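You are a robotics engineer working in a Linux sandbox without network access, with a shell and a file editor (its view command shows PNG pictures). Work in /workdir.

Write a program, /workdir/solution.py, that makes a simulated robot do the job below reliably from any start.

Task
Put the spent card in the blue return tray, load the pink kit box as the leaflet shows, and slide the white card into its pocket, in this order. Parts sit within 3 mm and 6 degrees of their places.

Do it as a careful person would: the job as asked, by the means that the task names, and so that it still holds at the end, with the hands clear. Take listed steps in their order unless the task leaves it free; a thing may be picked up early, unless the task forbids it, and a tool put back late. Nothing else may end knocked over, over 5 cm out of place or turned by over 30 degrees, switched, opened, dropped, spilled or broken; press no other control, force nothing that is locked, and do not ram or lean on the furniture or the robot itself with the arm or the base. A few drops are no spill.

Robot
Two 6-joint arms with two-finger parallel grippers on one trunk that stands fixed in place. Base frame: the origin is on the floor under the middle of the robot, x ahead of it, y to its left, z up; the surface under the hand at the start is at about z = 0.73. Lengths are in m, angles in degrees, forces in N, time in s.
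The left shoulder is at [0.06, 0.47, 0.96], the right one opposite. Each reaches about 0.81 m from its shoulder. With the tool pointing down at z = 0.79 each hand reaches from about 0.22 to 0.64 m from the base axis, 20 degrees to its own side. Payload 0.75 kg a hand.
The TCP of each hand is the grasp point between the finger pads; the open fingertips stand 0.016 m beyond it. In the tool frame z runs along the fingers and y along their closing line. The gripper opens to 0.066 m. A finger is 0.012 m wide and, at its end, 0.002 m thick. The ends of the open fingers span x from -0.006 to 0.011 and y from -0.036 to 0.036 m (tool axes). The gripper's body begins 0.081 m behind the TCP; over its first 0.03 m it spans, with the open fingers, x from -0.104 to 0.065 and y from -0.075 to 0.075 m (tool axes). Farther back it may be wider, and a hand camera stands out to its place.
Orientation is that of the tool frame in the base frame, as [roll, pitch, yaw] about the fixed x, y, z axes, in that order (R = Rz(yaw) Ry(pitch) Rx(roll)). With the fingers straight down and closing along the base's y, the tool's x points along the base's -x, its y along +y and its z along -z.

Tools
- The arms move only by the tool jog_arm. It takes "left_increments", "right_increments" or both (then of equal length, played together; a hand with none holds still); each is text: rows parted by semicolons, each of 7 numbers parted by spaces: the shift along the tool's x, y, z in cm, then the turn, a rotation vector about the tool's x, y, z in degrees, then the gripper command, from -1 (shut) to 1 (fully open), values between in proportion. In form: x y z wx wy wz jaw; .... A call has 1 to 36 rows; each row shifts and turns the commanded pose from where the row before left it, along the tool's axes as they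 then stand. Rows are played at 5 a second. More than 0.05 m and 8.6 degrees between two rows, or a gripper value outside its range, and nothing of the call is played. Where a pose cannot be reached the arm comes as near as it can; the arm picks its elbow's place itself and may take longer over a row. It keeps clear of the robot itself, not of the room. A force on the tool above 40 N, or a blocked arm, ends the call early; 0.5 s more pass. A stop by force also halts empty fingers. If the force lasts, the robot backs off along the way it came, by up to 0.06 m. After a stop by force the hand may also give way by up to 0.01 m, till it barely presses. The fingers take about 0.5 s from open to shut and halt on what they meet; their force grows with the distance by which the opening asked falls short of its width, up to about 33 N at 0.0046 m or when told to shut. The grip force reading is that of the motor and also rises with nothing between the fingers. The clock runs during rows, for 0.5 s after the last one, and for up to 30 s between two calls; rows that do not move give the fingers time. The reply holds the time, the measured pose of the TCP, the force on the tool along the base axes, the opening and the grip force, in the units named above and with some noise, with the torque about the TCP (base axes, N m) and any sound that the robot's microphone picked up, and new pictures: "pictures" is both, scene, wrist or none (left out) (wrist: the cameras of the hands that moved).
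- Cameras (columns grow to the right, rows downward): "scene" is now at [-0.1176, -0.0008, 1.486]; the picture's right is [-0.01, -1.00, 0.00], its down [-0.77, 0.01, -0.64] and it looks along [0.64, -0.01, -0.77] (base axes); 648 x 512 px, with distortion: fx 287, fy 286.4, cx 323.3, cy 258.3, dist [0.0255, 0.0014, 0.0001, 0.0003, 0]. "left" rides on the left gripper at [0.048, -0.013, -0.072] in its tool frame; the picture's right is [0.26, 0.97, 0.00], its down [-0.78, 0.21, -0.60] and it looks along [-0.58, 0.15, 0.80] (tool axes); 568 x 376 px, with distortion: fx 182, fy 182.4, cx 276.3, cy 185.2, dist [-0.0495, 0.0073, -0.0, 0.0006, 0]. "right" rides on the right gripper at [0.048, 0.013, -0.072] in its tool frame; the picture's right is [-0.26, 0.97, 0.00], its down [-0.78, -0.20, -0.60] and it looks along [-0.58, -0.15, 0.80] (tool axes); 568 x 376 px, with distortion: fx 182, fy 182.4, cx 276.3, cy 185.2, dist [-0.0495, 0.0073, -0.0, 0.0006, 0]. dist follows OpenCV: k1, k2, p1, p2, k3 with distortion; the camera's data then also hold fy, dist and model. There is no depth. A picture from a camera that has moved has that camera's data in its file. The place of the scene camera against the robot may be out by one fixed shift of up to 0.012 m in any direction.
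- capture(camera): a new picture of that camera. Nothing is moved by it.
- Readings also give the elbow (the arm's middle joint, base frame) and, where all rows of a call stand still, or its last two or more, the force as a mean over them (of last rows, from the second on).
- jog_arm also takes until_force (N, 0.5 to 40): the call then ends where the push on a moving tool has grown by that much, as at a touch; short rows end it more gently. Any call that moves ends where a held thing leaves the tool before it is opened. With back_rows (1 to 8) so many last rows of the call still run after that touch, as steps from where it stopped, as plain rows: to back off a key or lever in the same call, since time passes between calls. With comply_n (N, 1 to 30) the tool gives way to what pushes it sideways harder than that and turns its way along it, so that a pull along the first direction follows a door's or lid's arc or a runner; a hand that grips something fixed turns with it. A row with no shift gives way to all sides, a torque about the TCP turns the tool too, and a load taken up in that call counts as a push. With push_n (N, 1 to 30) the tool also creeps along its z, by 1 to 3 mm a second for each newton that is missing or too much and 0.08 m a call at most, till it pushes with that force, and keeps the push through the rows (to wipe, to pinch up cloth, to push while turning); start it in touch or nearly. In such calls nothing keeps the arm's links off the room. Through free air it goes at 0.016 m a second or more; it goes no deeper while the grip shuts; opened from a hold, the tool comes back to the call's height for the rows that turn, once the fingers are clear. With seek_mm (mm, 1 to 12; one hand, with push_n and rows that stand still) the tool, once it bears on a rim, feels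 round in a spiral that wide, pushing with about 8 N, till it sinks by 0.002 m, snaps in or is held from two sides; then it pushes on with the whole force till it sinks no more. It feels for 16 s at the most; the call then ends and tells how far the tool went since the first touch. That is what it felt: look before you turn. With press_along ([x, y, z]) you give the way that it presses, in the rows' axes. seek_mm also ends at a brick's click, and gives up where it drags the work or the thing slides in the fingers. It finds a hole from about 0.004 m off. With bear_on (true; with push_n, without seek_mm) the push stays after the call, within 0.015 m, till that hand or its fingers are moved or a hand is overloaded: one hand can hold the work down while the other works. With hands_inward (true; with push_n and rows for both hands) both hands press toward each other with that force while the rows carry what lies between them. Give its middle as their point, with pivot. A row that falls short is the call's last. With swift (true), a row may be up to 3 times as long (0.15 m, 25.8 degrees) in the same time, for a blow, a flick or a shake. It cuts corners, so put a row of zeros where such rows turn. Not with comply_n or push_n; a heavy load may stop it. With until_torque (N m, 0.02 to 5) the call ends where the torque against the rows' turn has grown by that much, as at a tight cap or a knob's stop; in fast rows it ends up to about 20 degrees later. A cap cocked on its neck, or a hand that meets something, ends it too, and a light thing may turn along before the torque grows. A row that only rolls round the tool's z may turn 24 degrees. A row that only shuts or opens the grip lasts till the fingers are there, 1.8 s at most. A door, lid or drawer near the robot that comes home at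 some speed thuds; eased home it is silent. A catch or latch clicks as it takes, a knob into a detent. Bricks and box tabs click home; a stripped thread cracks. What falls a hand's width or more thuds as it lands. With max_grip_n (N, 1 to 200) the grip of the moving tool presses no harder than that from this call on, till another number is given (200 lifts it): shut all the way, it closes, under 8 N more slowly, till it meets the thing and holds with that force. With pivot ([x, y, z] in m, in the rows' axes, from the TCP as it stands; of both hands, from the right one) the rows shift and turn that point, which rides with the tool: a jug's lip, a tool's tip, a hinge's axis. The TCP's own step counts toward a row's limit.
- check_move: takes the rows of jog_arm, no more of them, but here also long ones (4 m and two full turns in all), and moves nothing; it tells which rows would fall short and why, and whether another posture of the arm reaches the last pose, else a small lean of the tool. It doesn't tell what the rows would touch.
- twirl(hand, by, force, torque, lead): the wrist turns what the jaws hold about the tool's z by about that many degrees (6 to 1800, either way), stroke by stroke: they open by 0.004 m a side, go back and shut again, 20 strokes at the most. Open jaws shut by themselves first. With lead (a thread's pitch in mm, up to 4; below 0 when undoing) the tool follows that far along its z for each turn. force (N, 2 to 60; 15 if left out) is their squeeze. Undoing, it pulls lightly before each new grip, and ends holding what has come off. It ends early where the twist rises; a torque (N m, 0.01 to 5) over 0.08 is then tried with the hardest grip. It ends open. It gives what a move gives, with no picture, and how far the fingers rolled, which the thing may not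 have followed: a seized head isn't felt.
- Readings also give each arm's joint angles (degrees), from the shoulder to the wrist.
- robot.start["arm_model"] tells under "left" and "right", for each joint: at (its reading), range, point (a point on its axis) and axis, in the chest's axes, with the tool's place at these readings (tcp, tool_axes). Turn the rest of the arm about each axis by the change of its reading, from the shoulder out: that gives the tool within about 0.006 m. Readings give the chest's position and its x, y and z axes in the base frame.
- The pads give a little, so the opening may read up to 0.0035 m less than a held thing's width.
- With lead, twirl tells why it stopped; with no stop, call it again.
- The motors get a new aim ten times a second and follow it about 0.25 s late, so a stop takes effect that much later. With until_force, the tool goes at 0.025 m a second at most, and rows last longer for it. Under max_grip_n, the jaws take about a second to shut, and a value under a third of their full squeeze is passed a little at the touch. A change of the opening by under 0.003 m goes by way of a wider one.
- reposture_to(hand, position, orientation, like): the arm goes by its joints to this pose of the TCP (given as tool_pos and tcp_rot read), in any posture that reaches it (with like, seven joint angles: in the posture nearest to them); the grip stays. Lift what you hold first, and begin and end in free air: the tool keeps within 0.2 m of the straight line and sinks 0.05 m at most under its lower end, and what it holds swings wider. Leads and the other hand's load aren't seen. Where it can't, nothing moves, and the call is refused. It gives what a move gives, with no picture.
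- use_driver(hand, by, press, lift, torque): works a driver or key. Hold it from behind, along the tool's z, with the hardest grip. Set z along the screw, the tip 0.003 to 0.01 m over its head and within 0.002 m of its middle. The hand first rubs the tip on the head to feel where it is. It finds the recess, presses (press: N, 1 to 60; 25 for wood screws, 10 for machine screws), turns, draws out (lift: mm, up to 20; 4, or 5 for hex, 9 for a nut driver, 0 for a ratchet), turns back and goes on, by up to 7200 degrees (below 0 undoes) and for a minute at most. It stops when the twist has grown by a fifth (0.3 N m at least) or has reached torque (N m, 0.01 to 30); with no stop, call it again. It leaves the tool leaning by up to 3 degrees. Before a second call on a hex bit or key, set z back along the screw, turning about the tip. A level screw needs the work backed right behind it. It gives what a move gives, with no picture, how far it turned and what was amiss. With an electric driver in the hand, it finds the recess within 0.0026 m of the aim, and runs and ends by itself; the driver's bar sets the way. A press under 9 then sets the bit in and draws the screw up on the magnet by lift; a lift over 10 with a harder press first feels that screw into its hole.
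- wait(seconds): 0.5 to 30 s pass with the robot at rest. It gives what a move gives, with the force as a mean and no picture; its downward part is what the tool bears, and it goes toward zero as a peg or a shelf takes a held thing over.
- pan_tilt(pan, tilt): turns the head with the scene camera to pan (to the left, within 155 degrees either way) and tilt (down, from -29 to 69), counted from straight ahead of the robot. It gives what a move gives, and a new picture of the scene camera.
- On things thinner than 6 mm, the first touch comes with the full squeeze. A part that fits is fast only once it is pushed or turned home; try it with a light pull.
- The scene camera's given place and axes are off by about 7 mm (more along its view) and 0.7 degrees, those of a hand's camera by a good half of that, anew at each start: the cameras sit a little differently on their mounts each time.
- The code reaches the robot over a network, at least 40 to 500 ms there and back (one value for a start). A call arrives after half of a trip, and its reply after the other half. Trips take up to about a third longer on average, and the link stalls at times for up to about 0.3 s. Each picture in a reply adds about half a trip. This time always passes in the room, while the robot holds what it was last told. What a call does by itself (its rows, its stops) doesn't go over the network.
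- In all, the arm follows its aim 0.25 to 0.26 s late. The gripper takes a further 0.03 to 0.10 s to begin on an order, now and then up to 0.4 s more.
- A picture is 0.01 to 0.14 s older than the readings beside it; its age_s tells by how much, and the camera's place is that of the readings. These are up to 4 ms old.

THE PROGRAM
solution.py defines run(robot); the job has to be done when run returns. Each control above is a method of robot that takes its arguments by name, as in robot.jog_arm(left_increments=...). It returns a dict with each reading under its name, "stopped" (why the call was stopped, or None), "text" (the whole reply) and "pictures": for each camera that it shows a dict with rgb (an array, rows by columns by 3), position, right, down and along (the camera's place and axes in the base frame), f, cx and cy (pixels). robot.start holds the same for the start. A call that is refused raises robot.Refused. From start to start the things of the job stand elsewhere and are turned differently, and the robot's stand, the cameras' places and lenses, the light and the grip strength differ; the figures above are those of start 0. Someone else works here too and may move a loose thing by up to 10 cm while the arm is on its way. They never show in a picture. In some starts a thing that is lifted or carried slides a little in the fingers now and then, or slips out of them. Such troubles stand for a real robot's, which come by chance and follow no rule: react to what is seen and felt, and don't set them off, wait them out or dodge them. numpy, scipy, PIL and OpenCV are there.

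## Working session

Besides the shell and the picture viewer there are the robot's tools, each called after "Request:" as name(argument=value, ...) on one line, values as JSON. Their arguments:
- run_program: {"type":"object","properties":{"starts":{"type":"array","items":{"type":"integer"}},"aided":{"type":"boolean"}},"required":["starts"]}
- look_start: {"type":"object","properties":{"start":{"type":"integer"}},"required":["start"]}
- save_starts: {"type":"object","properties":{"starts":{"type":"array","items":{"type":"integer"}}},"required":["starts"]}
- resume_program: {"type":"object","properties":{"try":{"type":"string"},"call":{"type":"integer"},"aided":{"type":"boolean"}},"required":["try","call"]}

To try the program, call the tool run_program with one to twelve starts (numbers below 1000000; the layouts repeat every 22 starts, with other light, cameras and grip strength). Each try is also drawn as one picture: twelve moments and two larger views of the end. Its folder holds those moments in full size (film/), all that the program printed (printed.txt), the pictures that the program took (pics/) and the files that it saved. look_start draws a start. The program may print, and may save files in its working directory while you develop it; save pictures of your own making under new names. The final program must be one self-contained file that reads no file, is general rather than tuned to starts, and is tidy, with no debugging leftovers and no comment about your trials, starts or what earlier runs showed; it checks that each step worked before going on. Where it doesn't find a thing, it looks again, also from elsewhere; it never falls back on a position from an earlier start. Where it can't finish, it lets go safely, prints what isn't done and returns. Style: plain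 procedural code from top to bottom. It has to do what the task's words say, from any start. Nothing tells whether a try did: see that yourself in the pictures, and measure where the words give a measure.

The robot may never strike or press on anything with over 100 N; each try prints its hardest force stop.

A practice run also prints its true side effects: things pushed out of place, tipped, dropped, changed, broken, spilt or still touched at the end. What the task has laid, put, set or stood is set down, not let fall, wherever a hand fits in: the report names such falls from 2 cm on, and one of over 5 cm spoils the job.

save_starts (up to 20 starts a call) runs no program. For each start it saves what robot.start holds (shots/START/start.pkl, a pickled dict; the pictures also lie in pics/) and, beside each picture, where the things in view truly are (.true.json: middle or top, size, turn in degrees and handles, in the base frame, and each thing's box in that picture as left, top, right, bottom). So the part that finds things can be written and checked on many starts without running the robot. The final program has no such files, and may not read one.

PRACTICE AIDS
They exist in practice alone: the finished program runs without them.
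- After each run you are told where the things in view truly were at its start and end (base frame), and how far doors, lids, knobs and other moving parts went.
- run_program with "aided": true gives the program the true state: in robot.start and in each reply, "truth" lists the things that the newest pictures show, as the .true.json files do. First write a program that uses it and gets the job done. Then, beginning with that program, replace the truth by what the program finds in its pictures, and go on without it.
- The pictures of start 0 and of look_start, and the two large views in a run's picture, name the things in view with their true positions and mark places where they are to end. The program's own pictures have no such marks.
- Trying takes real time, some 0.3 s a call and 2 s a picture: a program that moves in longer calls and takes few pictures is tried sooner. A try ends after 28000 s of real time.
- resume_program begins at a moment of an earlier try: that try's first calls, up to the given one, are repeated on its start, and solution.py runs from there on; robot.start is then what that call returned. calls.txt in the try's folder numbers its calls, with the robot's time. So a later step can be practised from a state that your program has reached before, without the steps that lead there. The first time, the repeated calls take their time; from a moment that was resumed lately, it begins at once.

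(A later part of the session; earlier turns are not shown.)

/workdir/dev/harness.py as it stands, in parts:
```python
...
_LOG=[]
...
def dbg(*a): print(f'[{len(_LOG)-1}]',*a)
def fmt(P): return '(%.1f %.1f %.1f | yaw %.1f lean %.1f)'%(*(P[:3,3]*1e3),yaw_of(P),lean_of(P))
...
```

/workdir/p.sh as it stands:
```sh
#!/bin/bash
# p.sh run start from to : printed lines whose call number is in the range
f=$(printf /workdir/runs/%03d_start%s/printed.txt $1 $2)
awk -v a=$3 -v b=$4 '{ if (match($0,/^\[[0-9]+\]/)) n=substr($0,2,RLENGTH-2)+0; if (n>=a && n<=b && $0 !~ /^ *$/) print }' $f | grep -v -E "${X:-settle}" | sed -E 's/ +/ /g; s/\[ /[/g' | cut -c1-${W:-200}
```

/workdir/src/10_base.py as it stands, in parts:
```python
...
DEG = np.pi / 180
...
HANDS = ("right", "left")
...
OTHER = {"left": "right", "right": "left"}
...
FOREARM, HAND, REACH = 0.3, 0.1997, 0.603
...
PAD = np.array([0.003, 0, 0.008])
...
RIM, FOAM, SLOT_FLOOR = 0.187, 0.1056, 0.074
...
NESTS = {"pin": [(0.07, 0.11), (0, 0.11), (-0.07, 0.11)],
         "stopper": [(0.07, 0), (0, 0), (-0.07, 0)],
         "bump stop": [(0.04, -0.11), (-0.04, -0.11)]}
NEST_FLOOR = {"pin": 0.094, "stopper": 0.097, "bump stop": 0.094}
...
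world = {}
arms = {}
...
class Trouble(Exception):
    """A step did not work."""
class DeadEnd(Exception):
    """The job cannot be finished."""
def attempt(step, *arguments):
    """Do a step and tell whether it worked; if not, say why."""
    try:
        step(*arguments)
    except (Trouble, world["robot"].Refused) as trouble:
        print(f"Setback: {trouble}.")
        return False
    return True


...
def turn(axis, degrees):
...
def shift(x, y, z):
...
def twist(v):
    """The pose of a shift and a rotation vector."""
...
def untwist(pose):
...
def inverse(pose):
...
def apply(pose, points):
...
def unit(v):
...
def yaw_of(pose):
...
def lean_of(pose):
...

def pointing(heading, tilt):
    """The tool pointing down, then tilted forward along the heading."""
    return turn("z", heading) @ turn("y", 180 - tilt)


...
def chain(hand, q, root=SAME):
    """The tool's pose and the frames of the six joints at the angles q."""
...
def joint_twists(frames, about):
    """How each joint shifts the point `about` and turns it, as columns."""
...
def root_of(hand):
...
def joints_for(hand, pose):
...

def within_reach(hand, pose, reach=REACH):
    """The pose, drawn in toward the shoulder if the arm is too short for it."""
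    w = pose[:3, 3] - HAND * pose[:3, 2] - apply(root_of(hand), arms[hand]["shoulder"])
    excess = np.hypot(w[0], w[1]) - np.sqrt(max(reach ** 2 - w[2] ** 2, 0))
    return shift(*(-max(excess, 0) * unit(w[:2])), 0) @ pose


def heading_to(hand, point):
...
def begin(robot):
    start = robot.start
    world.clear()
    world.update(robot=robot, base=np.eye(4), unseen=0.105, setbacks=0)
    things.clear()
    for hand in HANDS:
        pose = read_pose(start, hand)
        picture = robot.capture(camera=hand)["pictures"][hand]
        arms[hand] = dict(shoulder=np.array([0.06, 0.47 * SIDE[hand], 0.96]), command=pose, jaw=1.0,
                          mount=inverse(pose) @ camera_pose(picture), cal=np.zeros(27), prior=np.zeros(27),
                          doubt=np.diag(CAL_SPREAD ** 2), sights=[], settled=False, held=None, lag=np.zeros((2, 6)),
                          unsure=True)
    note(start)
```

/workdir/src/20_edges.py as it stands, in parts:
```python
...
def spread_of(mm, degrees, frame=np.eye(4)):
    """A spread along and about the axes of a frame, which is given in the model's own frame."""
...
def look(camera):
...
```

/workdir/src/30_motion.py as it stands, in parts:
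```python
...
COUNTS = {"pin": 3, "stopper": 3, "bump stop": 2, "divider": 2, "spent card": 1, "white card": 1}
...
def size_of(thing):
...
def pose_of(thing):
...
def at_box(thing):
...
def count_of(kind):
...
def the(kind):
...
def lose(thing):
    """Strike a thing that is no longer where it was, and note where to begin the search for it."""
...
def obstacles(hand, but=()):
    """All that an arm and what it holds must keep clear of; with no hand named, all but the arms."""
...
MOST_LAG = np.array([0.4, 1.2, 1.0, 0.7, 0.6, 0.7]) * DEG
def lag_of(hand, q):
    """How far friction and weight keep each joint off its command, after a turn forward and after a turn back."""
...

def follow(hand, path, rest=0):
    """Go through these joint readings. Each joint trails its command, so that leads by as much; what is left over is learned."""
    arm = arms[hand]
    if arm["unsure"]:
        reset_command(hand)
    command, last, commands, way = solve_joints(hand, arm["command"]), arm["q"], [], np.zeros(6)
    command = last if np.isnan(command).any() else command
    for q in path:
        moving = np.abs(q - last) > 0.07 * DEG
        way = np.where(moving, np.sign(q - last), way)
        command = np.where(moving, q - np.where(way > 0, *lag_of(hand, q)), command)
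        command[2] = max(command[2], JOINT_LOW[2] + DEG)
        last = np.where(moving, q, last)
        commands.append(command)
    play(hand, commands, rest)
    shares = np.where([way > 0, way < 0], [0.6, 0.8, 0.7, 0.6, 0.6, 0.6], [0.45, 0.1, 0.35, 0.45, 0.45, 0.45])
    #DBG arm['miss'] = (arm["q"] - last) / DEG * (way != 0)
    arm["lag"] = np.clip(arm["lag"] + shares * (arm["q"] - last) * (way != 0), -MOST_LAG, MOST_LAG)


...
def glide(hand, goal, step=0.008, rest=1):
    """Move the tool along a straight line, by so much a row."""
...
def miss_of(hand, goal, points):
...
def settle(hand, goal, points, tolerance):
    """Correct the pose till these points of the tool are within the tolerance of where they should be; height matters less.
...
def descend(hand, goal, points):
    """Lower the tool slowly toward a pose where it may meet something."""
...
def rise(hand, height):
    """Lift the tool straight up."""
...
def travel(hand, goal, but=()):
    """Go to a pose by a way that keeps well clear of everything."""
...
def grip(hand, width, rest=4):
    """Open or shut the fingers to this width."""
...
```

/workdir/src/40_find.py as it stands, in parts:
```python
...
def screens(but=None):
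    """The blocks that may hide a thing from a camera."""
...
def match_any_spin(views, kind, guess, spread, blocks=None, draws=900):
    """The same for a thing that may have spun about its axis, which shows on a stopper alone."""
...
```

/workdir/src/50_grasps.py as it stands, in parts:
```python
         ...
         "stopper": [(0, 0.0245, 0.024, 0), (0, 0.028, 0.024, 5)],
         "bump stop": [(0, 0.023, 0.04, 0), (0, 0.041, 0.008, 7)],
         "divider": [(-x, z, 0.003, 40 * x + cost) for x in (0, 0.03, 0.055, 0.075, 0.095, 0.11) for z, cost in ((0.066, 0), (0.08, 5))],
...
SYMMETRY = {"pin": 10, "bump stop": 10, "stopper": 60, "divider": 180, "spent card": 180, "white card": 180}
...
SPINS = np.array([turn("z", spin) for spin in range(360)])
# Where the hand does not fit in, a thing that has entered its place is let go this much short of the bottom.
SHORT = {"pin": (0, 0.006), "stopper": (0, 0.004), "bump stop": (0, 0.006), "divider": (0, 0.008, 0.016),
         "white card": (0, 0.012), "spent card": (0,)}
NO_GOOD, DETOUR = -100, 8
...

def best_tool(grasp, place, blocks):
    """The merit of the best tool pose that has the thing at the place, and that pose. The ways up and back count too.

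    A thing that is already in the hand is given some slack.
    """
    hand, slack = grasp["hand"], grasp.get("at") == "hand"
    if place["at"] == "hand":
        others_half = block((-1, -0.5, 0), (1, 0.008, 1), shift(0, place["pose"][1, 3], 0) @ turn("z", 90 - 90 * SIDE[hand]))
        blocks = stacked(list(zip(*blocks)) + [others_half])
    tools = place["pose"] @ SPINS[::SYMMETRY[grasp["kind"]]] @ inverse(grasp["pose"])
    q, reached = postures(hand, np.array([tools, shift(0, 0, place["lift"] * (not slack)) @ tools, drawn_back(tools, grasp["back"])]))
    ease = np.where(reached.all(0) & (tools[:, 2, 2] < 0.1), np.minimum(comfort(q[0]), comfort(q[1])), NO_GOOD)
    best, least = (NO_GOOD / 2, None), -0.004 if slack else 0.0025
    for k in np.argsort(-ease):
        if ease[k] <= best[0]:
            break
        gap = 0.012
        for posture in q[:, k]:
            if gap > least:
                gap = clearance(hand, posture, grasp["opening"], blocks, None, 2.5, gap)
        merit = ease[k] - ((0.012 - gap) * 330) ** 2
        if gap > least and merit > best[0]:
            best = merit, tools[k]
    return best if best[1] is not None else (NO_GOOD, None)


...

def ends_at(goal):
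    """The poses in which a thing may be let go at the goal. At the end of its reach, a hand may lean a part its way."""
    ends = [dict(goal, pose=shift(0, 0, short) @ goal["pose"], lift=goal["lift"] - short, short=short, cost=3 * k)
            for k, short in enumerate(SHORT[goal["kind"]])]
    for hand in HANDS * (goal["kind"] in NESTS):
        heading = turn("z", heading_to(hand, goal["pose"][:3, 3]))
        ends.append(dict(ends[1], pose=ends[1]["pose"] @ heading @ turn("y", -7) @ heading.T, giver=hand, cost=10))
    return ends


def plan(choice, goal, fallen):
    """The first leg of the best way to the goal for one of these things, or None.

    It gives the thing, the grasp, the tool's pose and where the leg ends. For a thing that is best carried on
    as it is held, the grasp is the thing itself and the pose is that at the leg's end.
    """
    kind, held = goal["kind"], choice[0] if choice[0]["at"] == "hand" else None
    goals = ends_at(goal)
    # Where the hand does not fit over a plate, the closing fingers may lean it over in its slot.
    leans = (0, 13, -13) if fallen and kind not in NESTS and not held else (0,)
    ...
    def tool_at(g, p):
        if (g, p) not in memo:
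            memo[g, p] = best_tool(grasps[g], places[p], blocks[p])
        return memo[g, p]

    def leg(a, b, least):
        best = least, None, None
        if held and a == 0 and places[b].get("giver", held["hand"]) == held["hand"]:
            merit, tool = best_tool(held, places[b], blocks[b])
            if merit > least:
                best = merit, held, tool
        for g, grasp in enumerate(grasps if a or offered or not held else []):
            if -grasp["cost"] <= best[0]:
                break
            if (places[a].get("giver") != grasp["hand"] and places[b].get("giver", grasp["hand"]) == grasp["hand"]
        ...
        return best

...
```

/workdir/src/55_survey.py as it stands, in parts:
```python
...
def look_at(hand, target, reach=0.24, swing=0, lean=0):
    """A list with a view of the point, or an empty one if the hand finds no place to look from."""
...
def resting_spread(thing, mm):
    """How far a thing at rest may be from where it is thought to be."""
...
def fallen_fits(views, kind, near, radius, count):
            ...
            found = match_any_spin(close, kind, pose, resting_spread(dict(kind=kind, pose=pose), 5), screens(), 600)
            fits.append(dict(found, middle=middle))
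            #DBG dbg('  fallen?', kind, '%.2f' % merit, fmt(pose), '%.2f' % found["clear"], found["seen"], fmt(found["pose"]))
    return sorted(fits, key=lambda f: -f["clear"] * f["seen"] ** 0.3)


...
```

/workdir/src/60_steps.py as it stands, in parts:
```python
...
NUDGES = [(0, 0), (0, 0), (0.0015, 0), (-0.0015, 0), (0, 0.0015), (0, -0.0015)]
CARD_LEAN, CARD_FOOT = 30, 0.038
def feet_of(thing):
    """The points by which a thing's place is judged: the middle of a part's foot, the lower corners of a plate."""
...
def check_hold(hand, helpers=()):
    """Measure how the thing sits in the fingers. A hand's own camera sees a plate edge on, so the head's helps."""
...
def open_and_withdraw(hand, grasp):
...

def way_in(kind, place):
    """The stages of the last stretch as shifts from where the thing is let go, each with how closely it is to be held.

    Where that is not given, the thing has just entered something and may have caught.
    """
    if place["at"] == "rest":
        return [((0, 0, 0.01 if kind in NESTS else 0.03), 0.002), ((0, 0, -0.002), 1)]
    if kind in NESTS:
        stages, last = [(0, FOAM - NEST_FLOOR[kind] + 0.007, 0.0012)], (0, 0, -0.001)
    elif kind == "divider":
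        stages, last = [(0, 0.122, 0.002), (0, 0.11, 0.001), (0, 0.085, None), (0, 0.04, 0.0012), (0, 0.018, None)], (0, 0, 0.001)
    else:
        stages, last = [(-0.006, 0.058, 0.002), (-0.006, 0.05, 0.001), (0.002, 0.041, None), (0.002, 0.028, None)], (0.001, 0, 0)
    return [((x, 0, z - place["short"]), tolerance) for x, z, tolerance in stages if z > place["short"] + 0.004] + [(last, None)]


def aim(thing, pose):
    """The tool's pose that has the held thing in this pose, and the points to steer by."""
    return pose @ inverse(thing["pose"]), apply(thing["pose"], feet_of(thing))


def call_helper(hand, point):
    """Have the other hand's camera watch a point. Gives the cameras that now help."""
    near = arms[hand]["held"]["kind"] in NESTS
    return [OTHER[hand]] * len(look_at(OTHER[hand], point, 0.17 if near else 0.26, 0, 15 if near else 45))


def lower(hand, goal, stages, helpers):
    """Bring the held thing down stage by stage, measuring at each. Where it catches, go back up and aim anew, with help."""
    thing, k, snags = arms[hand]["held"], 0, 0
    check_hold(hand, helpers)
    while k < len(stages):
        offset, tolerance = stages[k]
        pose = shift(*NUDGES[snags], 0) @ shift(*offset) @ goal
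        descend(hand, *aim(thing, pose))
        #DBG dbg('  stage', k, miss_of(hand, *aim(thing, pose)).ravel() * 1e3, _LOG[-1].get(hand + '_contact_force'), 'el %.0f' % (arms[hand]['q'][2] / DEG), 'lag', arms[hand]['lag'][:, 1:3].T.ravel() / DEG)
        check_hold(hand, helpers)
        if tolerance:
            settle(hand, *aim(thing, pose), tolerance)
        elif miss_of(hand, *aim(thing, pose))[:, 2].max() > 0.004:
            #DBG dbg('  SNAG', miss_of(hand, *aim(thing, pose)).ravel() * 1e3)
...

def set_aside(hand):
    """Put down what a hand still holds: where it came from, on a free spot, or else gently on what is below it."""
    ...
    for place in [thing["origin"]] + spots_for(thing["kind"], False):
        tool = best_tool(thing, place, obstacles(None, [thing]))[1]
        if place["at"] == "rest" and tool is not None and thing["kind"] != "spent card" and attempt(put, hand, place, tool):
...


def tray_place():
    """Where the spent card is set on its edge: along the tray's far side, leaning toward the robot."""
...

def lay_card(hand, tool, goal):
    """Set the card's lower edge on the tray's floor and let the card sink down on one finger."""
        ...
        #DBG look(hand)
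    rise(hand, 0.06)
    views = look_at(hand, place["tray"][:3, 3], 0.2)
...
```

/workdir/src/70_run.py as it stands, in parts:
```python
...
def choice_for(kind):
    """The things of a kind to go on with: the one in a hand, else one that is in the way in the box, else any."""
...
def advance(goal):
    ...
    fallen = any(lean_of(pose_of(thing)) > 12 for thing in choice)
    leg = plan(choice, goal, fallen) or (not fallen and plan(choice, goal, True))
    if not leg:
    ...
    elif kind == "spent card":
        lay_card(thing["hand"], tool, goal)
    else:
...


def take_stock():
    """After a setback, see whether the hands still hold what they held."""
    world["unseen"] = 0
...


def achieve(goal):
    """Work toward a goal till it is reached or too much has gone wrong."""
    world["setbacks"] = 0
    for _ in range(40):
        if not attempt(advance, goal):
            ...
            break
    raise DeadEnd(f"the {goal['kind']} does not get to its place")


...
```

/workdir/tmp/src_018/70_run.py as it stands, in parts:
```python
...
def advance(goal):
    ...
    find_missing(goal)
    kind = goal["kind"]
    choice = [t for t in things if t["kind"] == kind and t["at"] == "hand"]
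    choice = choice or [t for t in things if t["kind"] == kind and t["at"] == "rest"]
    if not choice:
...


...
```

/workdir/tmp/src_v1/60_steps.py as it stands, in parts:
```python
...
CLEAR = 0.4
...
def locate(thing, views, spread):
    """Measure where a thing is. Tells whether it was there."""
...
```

```bash
cd /workdir && export OPENBLAS_NUM_THREADS=1; python3 dev/cmds2.py 21.85 112 150 | sed -E 's/ +/ /g; s/\[ /[/g' | cut -c1-190; X="part\?|stand|plate|locate" W=120 ./p.sh 21 85 112 138
```

```text
113 l 35 cmd [62.64 23.27 13.42 51.92] dc [10.66 -40.25] dq [10.39 -44.18] trail [-0.07 2.64 -3.29 -0.52 2.27 0.73] travel<hover<p 
115 l 7 cmd [65.36 23.27 13.72 51.19] dc [2.72 0. ] dq [1.49 1.8 ] trail [-0.02 1.41 -1.49 -0.42 1.2 0.43] steer<descend< 
117 l 3 cmd [65.36 23.27 14.17 48.92] dc [0. -0.] dq [0.83 -1.2 ] trail [-0.01 2.24 -2.69 -0.77 2.26 1.2 ] steer<settle<l 
118 l 2 cmd [63.85 23.27 14.19 49.68] dc [-1.5 -0. ] dq [-0.39 1.03] trail [-0.03 3.36 -1.66 -0.21 1.23 0.7 ] steer<settle<l 
119 l 3 cmd [63.5 23.27 13.96 49.03] dc [-0.36 0. ] dq [-0.68 1.48] trail [-0. 3.03 -0.18 -0.47 0.94 0.54] steer<settle<l 
120 l 4 cmd [65.8 23.27 14.4 47.29] dc [2.31 -0. ] dq [1.17 -1.8 ] trail [-0.03 1.9 -1.99 -0.29 1.79 0.54] steer<descend< 
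121 l 4 cmd [57.9 37.94 17.74 36.77] dc [-7.9 14.66] dq [-8.83 17.05] trail [-0.13 0.97 0.41 -0.03 0.29 1.41] glide<steer<de 
123 l 6 cmd [65.95 18.35 12.85 54.5 ] dc [8.05 -19.59] dq [12.13 -23.35] trail [-0.05 5.05 -3.35 -0.14 2.29 0.48] glide<lower<pu 
124 r 27 cmd [42.6 47.52 -1.18 42.32] dc [59.5 -54.9] dq [59.25 -55. ] trail [0.08 0.6 0.57 0.28 0.18 0.03] travel<look_at 
128 l 6 cmd [63.23 18.85 10.85 61.01] dc [-2.72 0.5 ] dq [-3.6 2.39] trail [-0.07 3.4 -0.54 -0.25 0.88 0.18] glide<steer<de 
131 l 22 cmd [60.79 18.24 6.13 84.11] dc [-2.44 -0.61] dq [-2.54 -3.42] trail [-0.11 3.3 -3.35 -0.04 1.08 0.56] glide<steer<se 
132 l 19 cmd [62.05 19.12 6.05 84.05] dc [1.26 0.88] dq [-1.97 3.99] trail [-0.35 0.07 -0.24 -0.05 -0.5 0.7 ] glide<steer<se 
133 l 19 cmd [63.75 18.13 6. 84.78] dc [1.71 -0.99] dq [-0.8 2.01] trail [-0.51 -2.44 2.75 -0.21 -2.52 0.8 ] glide<steer<se 
134 l 20 cmd [63.35 18.24 6.28 82.45] dc [-0.41 0.1 ] dq [1.15 -1.52] trail [-0.64 -0.87 1.13 -0.47 -2.08 0.88] glide<steer<de 
135 l 18 cmd [65.7 17.22 6.33 84. ] dc [2.36 -1.01] dq [4.4 -6.1] trail [-1.16 1.16 -3.96 -0.61 1.67 0.64] glide<steer<de 
138 l 18 cmd [60.99 18.17 5.7 85.08] dc [-4.72 0.95] dq [-4.67 5.42] trail [-0.38 1.21 0.52 -0.09 -0.7 0.1 ] glide<steer<de 
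139 l 18 cmd [62.39 17.32 5.6 85.92] dc [1.4 -0.86] dq [2.01 -4.19] trail [-0.35 1.82 -2.82 -0.18 1.57 -0.05] glide<steer<de 
142 l 19 cmd [62.42 17.71 7.1 82.32] dc [0.03 0.4 ] dq [-1.6 5.09] trail [-0.39 0.19 1.87 -0.4 -1.64 0.37] glide<steer<se 
143 l 16 cmd [64.04 16.38 7.1 83.87] dc [1.62 -1.33] dq [2.1 -3.5] trail [-0.83 0.67 -0.3 -0.29 -0.5 0.56] glide<steer<se 
144 l 16 cmd [63.93 16.49 6.96 83.81] dc [-0.11 0.11] dq [0.51 -1. ] trail [-0.91 1.28 -1.4 -0.45 0.56 0.3 ] glide<steer<se 
145 l 17 cmd [63.73 17.72 7.06 81.02] dc [-0.2 1.22] dq [-1.2 3.39] trail [-0.61 0.28 0.77 -0.37 -0.75 0.31] glide<steer<de 
146 l 16 cmd [65.28 16.77 7.06 82.1 ] dc [1.55 -0.94] dq [1.92 -3.17] trail [-1.15 0.65 -1.46 -0.56 0.09 0.61] glide<steer<de 
149 l 16 cmd [61.25 17.59 7.06 83.23] dc [-4.03 0.82] dq [-2.79 2.8 ] trail [-0.24 1.88 0.53 -0.06 -0.53 0.26] glide<steer<de 
150 l 17 cmd [62.53 16.73 6.75 83.93] dc [1.28 -0.86] dq [0.39 -0.31] trail [-0.32 0.99 1.08 -0.13 -1.23 0.16] glide<steer<de 
[112] PLAN pin (-221.2 -60.5 23.3 | yaw 149.8 lean 2.3) -13.4 left carry [-1.11 -0.2 39.85] (67.8 110.6 147.7 | yaw 160.
[114] steer tilt 1.1 el 20
[115] stage 0 [-3.26 3.08 -2.94] [-4.9, 2.5, 1.9] el 22 lag [0.51 -0.11 -1. -1. ]
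[116] settle [-7.05 4.26 -5.41]
[116] steer tilt 3.0 el 22
[117] settle [-1.78 1.01 -4.18]
[117] steer tilt 3.2 el 21
[118] settle [-2.3 2.91 -6.06]
[118] steer tilt 3.1 el 22
[119] settle [-3.42 1.27 -6.55]
[119] steer tilt 3.3 el 23
[120] steer tilt 3.5 el 21
[121] stage 1 [0.73 -1.89 21.94] [-9.9, 7.6, -0.4] el 38 lag [0.51 -0.11 -1. -1. ]
[122] SNAG [6.26 -3.7 22.68]
[127] steer tilt 5.3 el 16
[128] stage 0 [-19.27 11.49 0.3 ] [-3.9, 2.1, -3.0] el 18 lag [1.16 -0.11 -0.54 -0.77]
[130] settle [-4.03 6.03 6.92]
[130] steer tilt 21.8 el 18
[131] settle [-71.41 41.55 20.21]
[131] steer far tilt 21.4 el 15
[132] settle [-74.85 40.66 19.22]
[132] steer far tilt 21.6 el 19
[133] settle [-75.43 39.6 16.94]
[133] steer far tilt 21.3 el 21
[134] steer far tilt 21.3 el 19
[135] stage 1 [-78.18 33.88 11.97] [-0.6, -8.4, 14.5] el 13 lag [1.16 -0.11 -0.54 -0.77]
[137] SNAG [-69.99 30.94 11.43]
[137] steer far tilt 20.3 el 13
[138] steer far tilt 20.5 el 19
```

```bash
cd /workdir && mkdir -p tmp/src_021 && cp src/*.py tmp/src_021/ && python3 - <<'E'
import re
def sub(f,a,b):
    s=open(f).read(); assert s.count(a)==1,(f,a,s.count(a)); open(f,'w').write(s.replace(a,b))
# --- base
sub('src/10_base.py','''        print(f"Setback: {trouble}.")
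        return False''','''        print(f"Setback: {trouble}.")
        world["troubles"].append(str(trouble))
        return False''')
sub('src/10_base.py','unseen=0.105, setbacks=0)','unseen=0.105, setbacks=0, troubles=[])')
sub('src/10_base.py','''def within_reach(hand, pose, reach=REACH):
    """The pose, drawn in toward the shoulder if the arm is too short for it."""
    w = pose[:3, 3] - HAND * pose[:3, 2] - apply(root_of(hand), arms[hand]["shoulder"])
''','''def to_wrist(hand, pose):
    return pose[:3, 3] - HAND * pose[:3, 2] - apply(root_of(hand), arms[hand]["shoulder"])


def within_reach(hand, pose, reach=REACH):
    """The pose, drawn in toward the shoulder if the arm is too short for it."""
    w = to_wrist(hand, pose)
''')
sub('src/10_base.py','''def pointing(heading, tilt):''','''def angle_between(a, b):
    return np.linalg.norm(untwist(inverse(a) @ b)[3:]) / DEG


def pointing(heading, tilt):''')
# --- motion
sub('src/30_motion.py','''def follow(hand, path, rest=0):''','''def straying(hand, q, off):
    """How far the joints have strayed together, judged by how far the elbow is off.

    The straighter the arm, the more they can do so while the tool stays where it is.
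    """
    axes = joint_twists(chain(hand, q)[1], np.zeros(3))[3:]
    together = np.r_[0, -0.5, 1, np.linalg.lstsq(axes[:, 3:], -0.5 * axes[:, 2], rcond=0.1)[0]]
    return together * off / (1 + 7 * np.sin(q[2] / 2 - 5.6 * DEG) ** 2)


def follow(hand, path, rest=0):''')
sub('src/30_motion.py','''    command = last if np.isnan(command).any() else command
    for q in path:''','''    command = last if np.isnan(command).any() else command
    astray = straying(hand, last, last[2] - command[2] - lag_of(hand, last)[:, 2].mean())
    command = command + astray
    for q in path:''')
sub('src/30_motion.py','''        commands.append(command)
''','''        commands.append(command if way[2] else command - astray)
''')
sub('src/30_motion.py','''    #DBG arm['miss'] = (arm["q"] - last) / DEG * (way != 0)
    arm["lag"] = np.clip(arm["lag"] + shares * (arm["q"] - last) * (way != 0), -MOST_LAG, MOST_LAG)''','''    miss = arm["q"] - last - straying(hand, last, arm["q"][2] - last[2])
    arm["lag"] = np.clip(arm["lag"] + shares * miss * (way != 0), -MOST_LAG, MOST_LAG)''')
# --- grasps
f='src/50_grasps.py'
sub(f,'"bump stop": [(0, 0.023, 0.04, 0), (0, 0.041, 0.008, 7)]','"bump stop": [(0, 0.026, 0.04, 0), (0, 0.042, 0.008, 7)]')
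sub(f,'''# Where the hand does not fit in, a thing that has entered its place is let go this much short of the bottom.
SHORT = {"pin": (0, 0.006), "stopper": (0, 0.004), "bump stop": (0, 0.006), "divider": (0, 0.008, 0.016),
         "white card": (0, 0.012), "spent card": (0,)}''','''# Where the hand does not fit in, a thing that has entered its place is let go short of the bottom: how much, and at what cost.
SHORT = {"pin": {0: 0, 0.006: 3}, "stopper": {0: 0, 0.004: 4}, "bump stop": {0: 0, 0.003: 4, 0.006: 14},
         "divider": {0: 0, 0.008: 3, 0.016: 6}, "white card": {0: 0, 0.012: 3}}''')
sub(f,'''def best_tool(grasp, place, blocks):
    """The merit of the best tool pose that has the thing at the place, and that pose. The ways up and back count too.

    A thing that is already in the hand is given some slack.
    """
    hand, slack = grasp["hand"], grasp.get("at") == "hand"
''','''def best_tool(grasp, place, blocks, slack):
    """The merit of the best tool pose that has the thing at the place, and that pose. The ways up and back count too.

    With slack, a pose will do that is very close to the blocks or leaves no room above.
    """
    hand = grasp["hand"]
''')
sub(f,'''def ends_at(goal):
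    """The poses in which a thing may be let go at the goal. At the end of its reach, a hand may lean a part its way."""
    ends = [dict(goal, pose=shift(0, 0, short) @ goal["pose"], lift=goal["lift"] - short, short=short, cost=3 * k)
            for k, short in enumerate(SHORT[goal["kind"]])]
    for hand in HANDS * (goal["kind"] in NESTS):
        heading = turn("z", heading_to(hand, goal["pose"][:3, 3]))
        ends.append(dict(ends[1], pose=ends[1]["pose"] @ heading @ turn("y", -7) @ heading.T, giver=hand, cost=10))
    return ends


def plan(choice, goal, fallen):
    """The first leg of the best way to the goal for one of these things, or None.

    It gives the thing, the grasp, the tool's pose and where the leg ends. For a thing that is best carried on
    as it is held, the grasp is the thing itself and the pose is that at the leg's end.
    """
    kind, held = goal["kind"], choice[0] if choice[0]["at"] == "hand" else None
    goals = ends_at(goal)
''','''def ends_at(goal, held):
    """The poses in which a thing may be let go at the goal. At the end of its reach, a hand may lean it its way."""
    if goal["kind"] == "spent card":
        return [dict(goal, pose=goal["pose"] @ turn("x", lean), lean=lean, cost=0.6 * lean) for lean in (0, 5, 10)]
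    ends = [dict(goal, pose=shift(0, 0, short) @ goal["pose"], lift=goal["lift"] - short, short=short, cost=cost)
            for short, cost in SHORT[goal["kind"]].items()]
    hands, leans = ([held["hand"]], (2, 4, 7)) if held else (HANDS, (4,))
    for end, hand, lean in itertools.product(ends * (goal["kind"] in NESTS), hands, leans):
        heading = turn("z", heading_to(hand, goal["pose"][:3, 3]))
        ends.append(dict(end, pose=end["pose"] @ heading @ turn("y", -lean) @ heading.T, giver=hand, cost=end["cost"] + lean))
    return ends


def plan(choice, goal, fallen, slack=False):
    """The first leg of the best way to the goal for one of these things, or None.

    It gives the thing, the grasp, the tool's pose and where the leg ends. For a thing that is best carried on
    as it is held, the grasp is the thing itself and the pose is that at the leg's end.
    """
    kind, held = goal["kind"], choice[0] if choice[0]["at"] == "hand" else None
    goals = ends_at(goal, held)
''')
sub(f,'best_tool(grasps[g], places[p], blocks[p])','best_tool(grasps[g], places[p], blocks[p], slack)')
sub(f,'best_tool(held, places[b], blocks[b])','best_tool(held, places[b], blocks[b], True)')
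# --- survey
f='src/55_survey.py'
sub(f,'''            fits.append(dict(found, middle=middle))
''','''            unsteady = (lean_of(found["pose"]) - lean_of(pose)) / 40
            fits.append(dict(found, middle=middle, merit=found["clear"] * found["seen"] ** 0.3 / (1 + unsteady ** 2)))
''')
sub(f,'''    return sorted(fits, key=lambda f: -f["clear"] * f["seen"] ** 0.3)''','''    return sorted(fits, key=lambda f: -f["merit"])''')
# --- run
f='src/70_run.py'
sub(f,'''    leg = plan(choice, goal, fallen) or (not fallen and plan(choice, goal, True))''','''    leg = (not fallen and plan(choice, goal, False)) or plan(choice, goal, True) or plan(choice, goal, True, slack=True)''')
sub(f,'''        lay_card(thing["hand"], tool, goal)''','''        lay_card(thing["hand"], place, tool, goal)''')
sub(f,'''def achieve(goal):''','''def start_afresh(kind):
    """A part that gives the same trouble twice may not be as it was thought to be; so put it down and find it anew."""
    for thing in choice_for(kind)[:1]:
        if thing["at"] == "hand":
            set_aside(thing["hand"])
        lose(thing)


def achieve(goal):''')
sub(f,'''            take_stock()
        if goal''','''            again = world["troubles"][-2:-1] == world["troubles"][-1:]
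            take_stock()
            if again and goal["kind"] in NESTS:
                world["troubles"].clear()
                attempt(start_afresh, goal["kind"])
        if goal''')
sub(f,'''    world["setbacks"] = 0
    for''','''    world.update(setbacks=0, troubles=[])
    for''')
E
```

```text
(no output)
```

```bash
cd /workdir && python3 - <<'E'
def sub(f,a,b):
    s=open(f).read(); assert s.count(a)==1,(f,a,s.count(a)); open(f,'w').write(s.replace(a,b))
def between(f,a,b,new):
    s=open(f).read(); i=s.index(a); j=s.index(b,i); open(f,'w').write(s[:i]+new+s[j:])
f='src/70_run.py'
sub(f,'''    for thing in choice_for(kind)[:1]:
        if thing["at"] == "hand":
            set_aside(thing["hand"])
        lose(thing)
''','''    thing = choice_for(kind)[0]
    if thing["at"] == "hand":
        set_aside(thing["hand"])
    elif at_box(thing):
        return
    lose(thing)
''')
sub(f,'''            if again and goal["kind"] in NESTS:
                world["troubles"].clear()
                attempt(start_afresh, goal["kind"])''','''            if again and kind in NESTS and count_of(kind) == COUNTS[kind]:
                world["troubles"].clear()
                attempt(start_afresh, kind)''')
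sub(f,'''    world.update(setbacks=0, troubles=[])
''','''    kind = goal["kind"]
    world.update(setbacks=0, troubles=[])
''')
sub(f,'''DeadEnd(f"the {goal['kind']} does not get to its place")''','''DeadEnd(f"the {kind} does not get to its place")''')
f='src/60_steps.py'
between(f,'def way_in(','def set_aside(','''def way_in(kind, place):
    """The stages of the last stretch.

    Each is a shift from where the thing is let go, how closely that is to be held, and whether it may have caught on the way.
    """
    if place["at"] == "rest":
        return [((0, 0, 0.01 if kind in NESTS else 0.03), 0.002, False), ((0, 0, -0.002), None, False)]
    if kind in NESTS:
        stages, last = [(0, FOAM - NEST_FLOOR[kind] + 0.007, 0.0012, False)], (0, 0, -0.001)
    elif kind == "divider":
        stages, last = [(0, 0.122, 0.002, False), (0, 0.11, 0.001, False), (0, 0.085, None, True), (0, 0.04, 0.0012, False),
                        (0, 0.018, None, True)], (0, 0, 0.001)
    else:
        stages, last = [(-0.006, 0.058, 0.002, False), (-0.006, 0.05, 0.001, False), (0.0015, 0.042, 0.0012, True),
                        (0.002, 0.028, None, True)], (0.001, 0, 0)
    return [((x, 0, z - place["short"]), *rest) for x, z, *rest in stages if z > place["short"] + 0.004] + [(last, None, True)]


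def aim(thing, pose):
    """The tool's pose that has the held thing in this pose, and the points to steer by."""
    return pose @ inverse(thing["pose"]), apply(thing["pose"], feet_of(thing))


def eased(thing, pose, tool):
    """The pose, leaning a little as the part has come to lean in the fingers, so that the tool can stay as planned."""
    swing = np.cross(pose[:3, 2], (tool @ thing["pose"])[:3, 2]) * (thing["kind"] in NESTS)
    return pose @ twist(np.r_[0, 0, 0, unit(swing) @ pose[:3, :3] * min(np.linalg.norm(swing), 2.5 * DEG)])


def call_helper(hand, kind, point):
    """Have the other hand's camera watch a point. Gives the cameras that now help."""
    reach, lean = (0.17, 15) if kind in NESTS else (0.26, 45)
    return [OTHER[hand]] * len(look_at(OTHER[hand], point, reach, 0, lean))


def lower(hand, tool, end, stages, helpers):
    """Bring the held thing down stage by stage, measuring at each. Where it catches, go back up and aim anew, with help."""
    thing, k, snags = arms[hand]["held"], 0, 0

    def back_out():
        rise(hand, end[2, 3] + stages[0][0][2] + 0.014 - apply(pose_of(thing), feet_of(thing))[:, 2].min())

    def measure(offset):
        check_hold(hand, helpers)
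        goal, feet = aim(thing, shift(*NUDGES[snags], 0) @ shift(*offset) @ eased(thing, end, tool))
        if angle_between(goal, tool) > 10 or np.linalg.norm(to_wrist(hand, goal)) > REACH + 0.012:
            back_out()
            raise Trouble(f"the {thing['kind']} has turned in the fingers")
        return goal, feet

    goal, feet = measure(stages[0][0])
    while k < len(stages):
        offset, tolerance, may_catch = stages[k]
        descend(hand, *aim(thing, shift(*NUDGES[snags], 0) @ shift(*offset) @ eased(thing, end, tool)))
        #DBG dbg('  stage', k, miss_of(hand, *aim(thing, shift(*offset) @ end)).ravel() * 1e3, _LOG[-1].get(hand + '_contact_force'), 'el %.0f' % (arms[hand]['q'][2] / DEG), 'lag', arms[hand]['lag'][:, 1:3].T.ravel() / DEG)
        goal, feet = measure(offset)
        if may_catch and miss_of(hand, goal, feet)[:, 2].max() > 0.004:
            #DBG dbg('  SNAG', miss_of(hand, goal, feet).ravel() * 1e3)
            snags, k = snags + 1, max(j for j in range(k) if not stages[j][2])
            if snags == len(NUDGES):
                back_out()
                raise Trouble(f"the {thing['kind']} does not go in")
            if not helpers:
                back_out()
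                helpers += call_helper(hand, thing["kind"], apply(end, (0, 0, 0.025)))
                check_hold(hand, helpers)
                k = 0
            continue
        if tolerance:
            settle(hand, goal, feet, tolerance)
        k += 1


def measure_seat(thing, seat, views):
    """Measure a thing that has been let go at its seat. Gives how far it is off, as a share of what is allowed."""
    fits = [(match_any_spin(views, thing["kind"], seat, spread_of(mm, degrees), screens(thing)), doubt) for mm, degrees, doubt in (
        ((1, 1, 3), (1.5, 1.5, 0.5), 0), ((1.5, 1.5, 3), (7, 7, 2), 0.02), ((6, 6, 8), (9, 9, 3), 0.1))]
    found = max(fits, key=lambda f: f[0]["clear"] - f[1])[0]
    #DBG dbg('  seat', thing["kind"], len(views), [(fmt(inverse(seat) @ f["pose"]), '%.2f' % f["clear"]) for f, _ in fits])
    if found["clear"] < CLEAR:
        return np.inf
    thing["pose"], miss = found["pose"], inverse(seat) @ found["pose"]
    feet = apply(miss, feet_of(thing)) - feet_of(thing)
    return max(feet[:, 2].max() / (0.003 if thing["kind"] in NESTS else 0.004), np.abs(feet[:, :2]).max() / 0.006,
               lean_of(miss) / 6, abs(yaw_of(miss)) / 4.5 * (thing["kind"] == "stopper"))


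def check_seat(hand, thing, goal, helpers):
    """See that a thing sits in its place; in doubt, look from both sides."""
    kind = thing["kind"]
    seat = goal["pose"] @ turn("z", round(yaw_of(inverse(goal["pose"]) @ thing["pose"]) / SYMMETRY[kind]) * SYMMETRY[kind])
    views = [look(camera) for camera in [hand, *helpers]]
    off = measure_seat(thing, seat, views)
    if off > 0.7:
        for each, lean in ((hand, 30), (OTHER[hand], 15)):
            views += look_at(each, apply(seat, size_of(thing) * (0, 0, 0.5)), 0.15 if kind in NESTS else 0.24, 0, lean)
        off = measure_seat(thing, seat, views)
    if off == np.inf:
        lose(thing)
    if off > 1:
        raise Trouble(f"the {kind} is not seated")
    thing["at"], goal["thing"] = "goal", thing


def hover(hand, place, tool):
    """Carry the held thing over the place, with some room for it to slide in the fingers if the arm reaches that high.

    For a part, the arm is not stretched more than it has to be at the place itself.
    """
    reach = REACH - 0.001
    if arms[hand]["held"]["kind"] in NESTS:
        reach = np.clip(np.linalg.norm(to_wrist(hand, tool)), 0.585, reach)
    poses = [within_reach(hand, shift(0, 0, place["lift"] + room) @ tool, reach) for room in (0.014, 0.007, 0)]
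    travel(hand, next((pose for pose in poses if joints_for(hand, pose) is not None), poses[-1]))


def put(hand, place, tool, goal=None):
    """Set the held thing down at a place on its way to the goal, let go, and see how it sits."""
    thing, helpers = arms[hand]["held"], []
    kind, end = thing["kind"], tool @ thing["pose"]
    hover(hand, place, tool)
    if kind not in NESTS and place["at"] == "goal":
        helpers = call_helper(hand, kind, (*end[:2, 3], 0.19))
    lower(hand, tool, end, way_in(kind, place), helpers)
    arms[hand]["held"] = None
    thing.update(at="rest", pose=end)
    open_and_withdraw(hand, thing)
    if place["at"] == "goal":
        check_seat(hand, thing, goal, helpers)


''')
sub(f,'''    goal, feet = measure(stages[0][0])
    while''','''    measure(stages[0][0])
    while''')
sub(f,'best_tool(thing, place, obstacles(None, [thing]))[1]','best_tool(thing, place, obstacles(None, [thing]), True)[1]')
between(f,'def lay_card(','    rise(hand, 0.06)','''def lay_card(hand, place, tool, goal):
    """Set the card's lower edge on the tray's floor and let the card sink down on one finger."""
    card, tray = arms[hand]["held"], the("tray")
    hover(hand, place, tool)
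    if not locate(tray, [look(hand)], resting_spread(tray, 6)):
        lose(tray)
        raise Trouble("the tray is not where it was")
    place.update(tray_place())
    ends = [place["pose"] @ turn("x", place["lean"]) @ turn("z", spin) for spin in (0, 180)]
    end = max(ends, key=lambda pose: pose[:3, 0] @ pose_of(card)[:3, 0])
    for height in (0.05, 0.008):
        check_hold(hand)
        tool, feet = aim(card, end)
        glide(hand, shift(0, 0, height) @ tool, 0.005)
        settle(hand, shift(0, 0, height) @ tool, feet, 0.0015 + height / 20)
    descend(hand, tool, feet)
    card.update(pose=place["tray"] @ shift(0, CARD_FOOT, 0.004) @ turn("x", 90), at="goal")
    arms[hand]["held"] = None
    grip(hand, 0.03)
    tool = inverse(place["tray"]) @ tool
    tips = apply(tool, [(PAD[0], y, 0.015) for y in (0.015, -0.015)])
    about_tip = turn("x", -place["lean"]) @ shift(*tips[tips[:, 2].argmin()] * (0, -1, -1)) @ tool
    for y, z in ((-0.021, 0.029), (-0.034, 0.039)):
        glide(hand, place["tray"] @ shift(0, y, z) @ about_tip, 0.003)
        #DBG look(hand)
''')
E
./build.sh dev && python3 dev/lint.py; export OPENBLAS_NUM_THREADS=1; (python3 dev/feas.py 0 1 2 3 4 5 6 7 8 9 10 > tmp/o1.txt & python3 dev/feas.py 11 12 13 14 15 16 17 18 19 20 21 > tmp/o2.txt; wait); cat tmp/o1.txt tmp/o2.txt
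```

```text
2196 solution.py
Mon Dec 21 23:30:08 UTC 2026
unused ['restore']Traceback (most recent call last):
  File "/workdir/dev/feas.py", line 35, in <module>
    out.append('FAIL' if g is None else '%s(%.0f)'%(chainof(g,pl,goal),-m))
                                                    ~~~~~~~^^^^^^^^^^^
  File "/workdir/dev/feas.py", line 23, in chainof
    return s+('s%d'%round(pl['short']*1e3) if pl['short'] else '')+'l'*('giver' in pl)
                                              ~~^^^^^^^^^
KeyError: 'short'
Traceback (most recent call last):
  File "/workdir/dev/feas.py", line 35, in <module>
    out.append('FAIL' if g is None else '%s(%.0f)'%(chainof(g,pl,goal),-m))
                                                    ~~~~~~~^^^^^^^^^^^
  File "/workdir/dev/feas.py", line 23, in chainof
    return s+('s%d'%round(pl['short']*1e3) if pl['short'] else '')+'l'*('giver' in pl)
                                              ~~^^^^^^^^^
KeyError: 'short'
```

```bash
cd /workdir && ls && cat dev/feas.py && wc -l src/*.py && cat build.sh
```

```text
__pycache__
build.sh
dev
montage.py
p.sh
pics
pr.sh
runs
sb.sh
shots
solution.py
src
start0
tmp
import os,sys,time; sys.path.insert(0,'/workdir/dev')
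from off import *
from layouts import layout
def setup(s):
    T=layout(s); B=np.array(T['spent card'][0]['centre'])*[1,1,0]+[.152,0,.73]
    L=load(7) if 'L7' not in globals() else L7; globals()['L7']=L
    state(L,62); S.world['base']=shift(*-B)
    for h in HANDS: S.arms[h]['cal'][:]=0
    S.things.clear()
    names={'flanged pin':'pin','hex stopper':'stopper','bump stop':'bump stop','divider':'divider','order card':'white card','spent card':'spent card'}
    for n,k in names.items():
        for t in T[n]:
            S.things.append(dict(kind=k,at='rest',pose=shift(*(np.r_[t['centre'][:2],t['foot_top_z'][0]]-B))@turn('z',t['yaw']+(90 if k in('divider','stopper') else 0))))
    t=T['blue return tray'][0];S.things.append(dict(kind='tray',at='rest',pose=shift(*(np.r_[t['top'][:2],.73]-B))@turn('z',t['yaw'])))
    return B
def tilt(g): return int(round(np.arctan2(-g['pose'][0,2],-g['pose'][2,2])/DEG))
def desc(g):
    p=apply(inverse(g['pose']),PAD)*1e3
    return '%s%d^%d%s'%(g['hand'][0].upper(),tilt(g),round(p[2]),'' if g['kind'] in NESTS else '@%d'%round(-p[0]))
def chainof(g,pl,goal):
    s=desc(g)
    while pl['at']!='goal': g,pl=pl['next']; s+='>'+desc(g)
    return s+('s%d'%round(pl['short']*1e3) if pl['short'] else '')+'l'*('giver' in pl)
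if __name__=='__main__':
  for s in [int(a) for a in sys.argv[1:]] or range(22):
    B=setup(s); t0=time.time(); out=[]
    d=[t for t in S.things if t['kind']=='divider']; w=[t for t in S.things if t['kind']=='white card'][0]
    S.things.append(dict(kind='stand',at='rest',pose=min(d,key=lambda t:np.linalg.norm(t['pose'][:3,3]-w['pose'][:3,3]))['pose']@shift(0,0,-.008)))
    goals=[(p['kind'],p) for p in goals_in_order()]; goals[0][1].update(tray_place())
    for k,goal in goals:
        if os.environ.get('K') and k not in os.environ['K']:
            [t for t in S.things if t['kind']==k and t['at']=='rest'][0].update(at='goal',pose=goal['pose']); continue
        c=[t for t in S.things if t['kind']==k and t['at']=='rest']; goal['kind']=k
        t,g,tool,pl=plan(c,goal,False) or plan(c,goal,True) or (c[0],None,None,None); m=S.world['merit']
        out.append('FAIL' if g is None else '%s(%.0f)'%(chainof(g,pl,goal),-m))
        t.update(at='goal',pose=goal['pose'])
    print(s,B[:2],' '.join(out),'%.0fs'%(time.time()-t0),flush=True)
   256 src/10_base.py
   383 src/20_edges.py
   459 src/30_motion.py
   147 src/40_find.py
   201 src/50_grasps.py
   307 src/55_survey.py
   276 src/60_steps.py
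   121 src/70_run.py
  2150 total
#!/bin/bash
# build.sh            -> final program;  build.sh dev [experiment] -> with logging harness
cd /workdir
if [ "$1" = dev ]; then cat src/*.py $2 dev/harness.py | sed 's/#DBG //' > solution.py; else cat src/*.py | grep -v '#DBG ' > solution.py; fi
python3 -m py_compile solution.py && wc -l solution.py; date
```

```bash
cd /workdir && sed -i "s/if pl\['short'\] else/if pl.get('short') else/" dev/feas.py && export OPENBLAS_NUM_THREADS=1 && (python3 dev/feas.py 13 18 19 2 > tmp/feas_a.txt 2>&1 & python3 dev/feas.py 3 10 7 > tmp/feas_b.txt 2>&1 & wait); cat tmp/feas_a.txt tmp/feas_b.txt
```

```text
13 [0.57 0.  ] R0^59@80(7) L32^34(6) R46^27>L24^27(12) R0^27>L0^27(13) R53^24(4) R39^24(4) R24^24(5) R32^26(3) R8^26(0) L24^66@95>R24^80@95(22) L39^66@0(8) L0^59@60(2) 7s
18 [0.62 0.05] R24^59@80(9) R46^27>L53^27l(19) R46^27>L46^27(15) R24^27>L0^27(16) L53^24l(11) R53^24l(13) R24^24>L24^24(18) R39^42s3l(27) R24^42(11) L24^66@95>R46^80@95s16(41) L39^66@0(5) L0^59@60(2) 14s
19 [0.62 0.  ] R8^59@95(5) R0^27>L46^42s6(33) R0^27>L39^34(17) R32^27>L-16^27(22) R60^30s4l(39) R46^24(3) R32^28s4(21) R39^42(13) R-16^26(5) L24^66@95>R32^80@95s8(26) L32^80@95s8(15) L8^59@80(3) 12s
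2 [ 0.57 -0.05] R0^59@30(2) R32^27>L39^34s6(23) R46^27(5) R32^34(15) R46^24(4) R24^24(2) R16^24(2) R16^26(2) R0^26(0) L16^66@110>R24^80@95(22) L39^80@95s16(21) L8^59@80(3) 5s
3 [0.52 0.05] R0^59@80(3) R16^27>L16^27(8) R16^27>L16^27(10) R16^27>L16^27(11) L32^24(3) R39^24(4) R24^24(5) R32^26(4) R8^26(0) L24^66@95s16(15) L24^66@0(1) L0^59@0(0) 9s
10 [0.52 0.  ] R0^59@30(2) R8^27>L32^27(10) R53^27(7) R24^27>L0^27(12) R39^24(4) R24^24(2) R16^24(1) R16^26(0) R0^26(1) L16^66@110>R24^80@95(22) L16^66@55(3) L0^59@30(1) 6s
7 [0.52 0.05] R0^59@80(3) R16^27>L16^27(9) R16^27>L16^27(9) R24^27>L16^27(11) L39^24(4) R39^24(3) R24^24(5) R32^26(3) R8^26(1) L24^66@95s16(15) L16^66@0(2) L0^59@0(0) 10s
```

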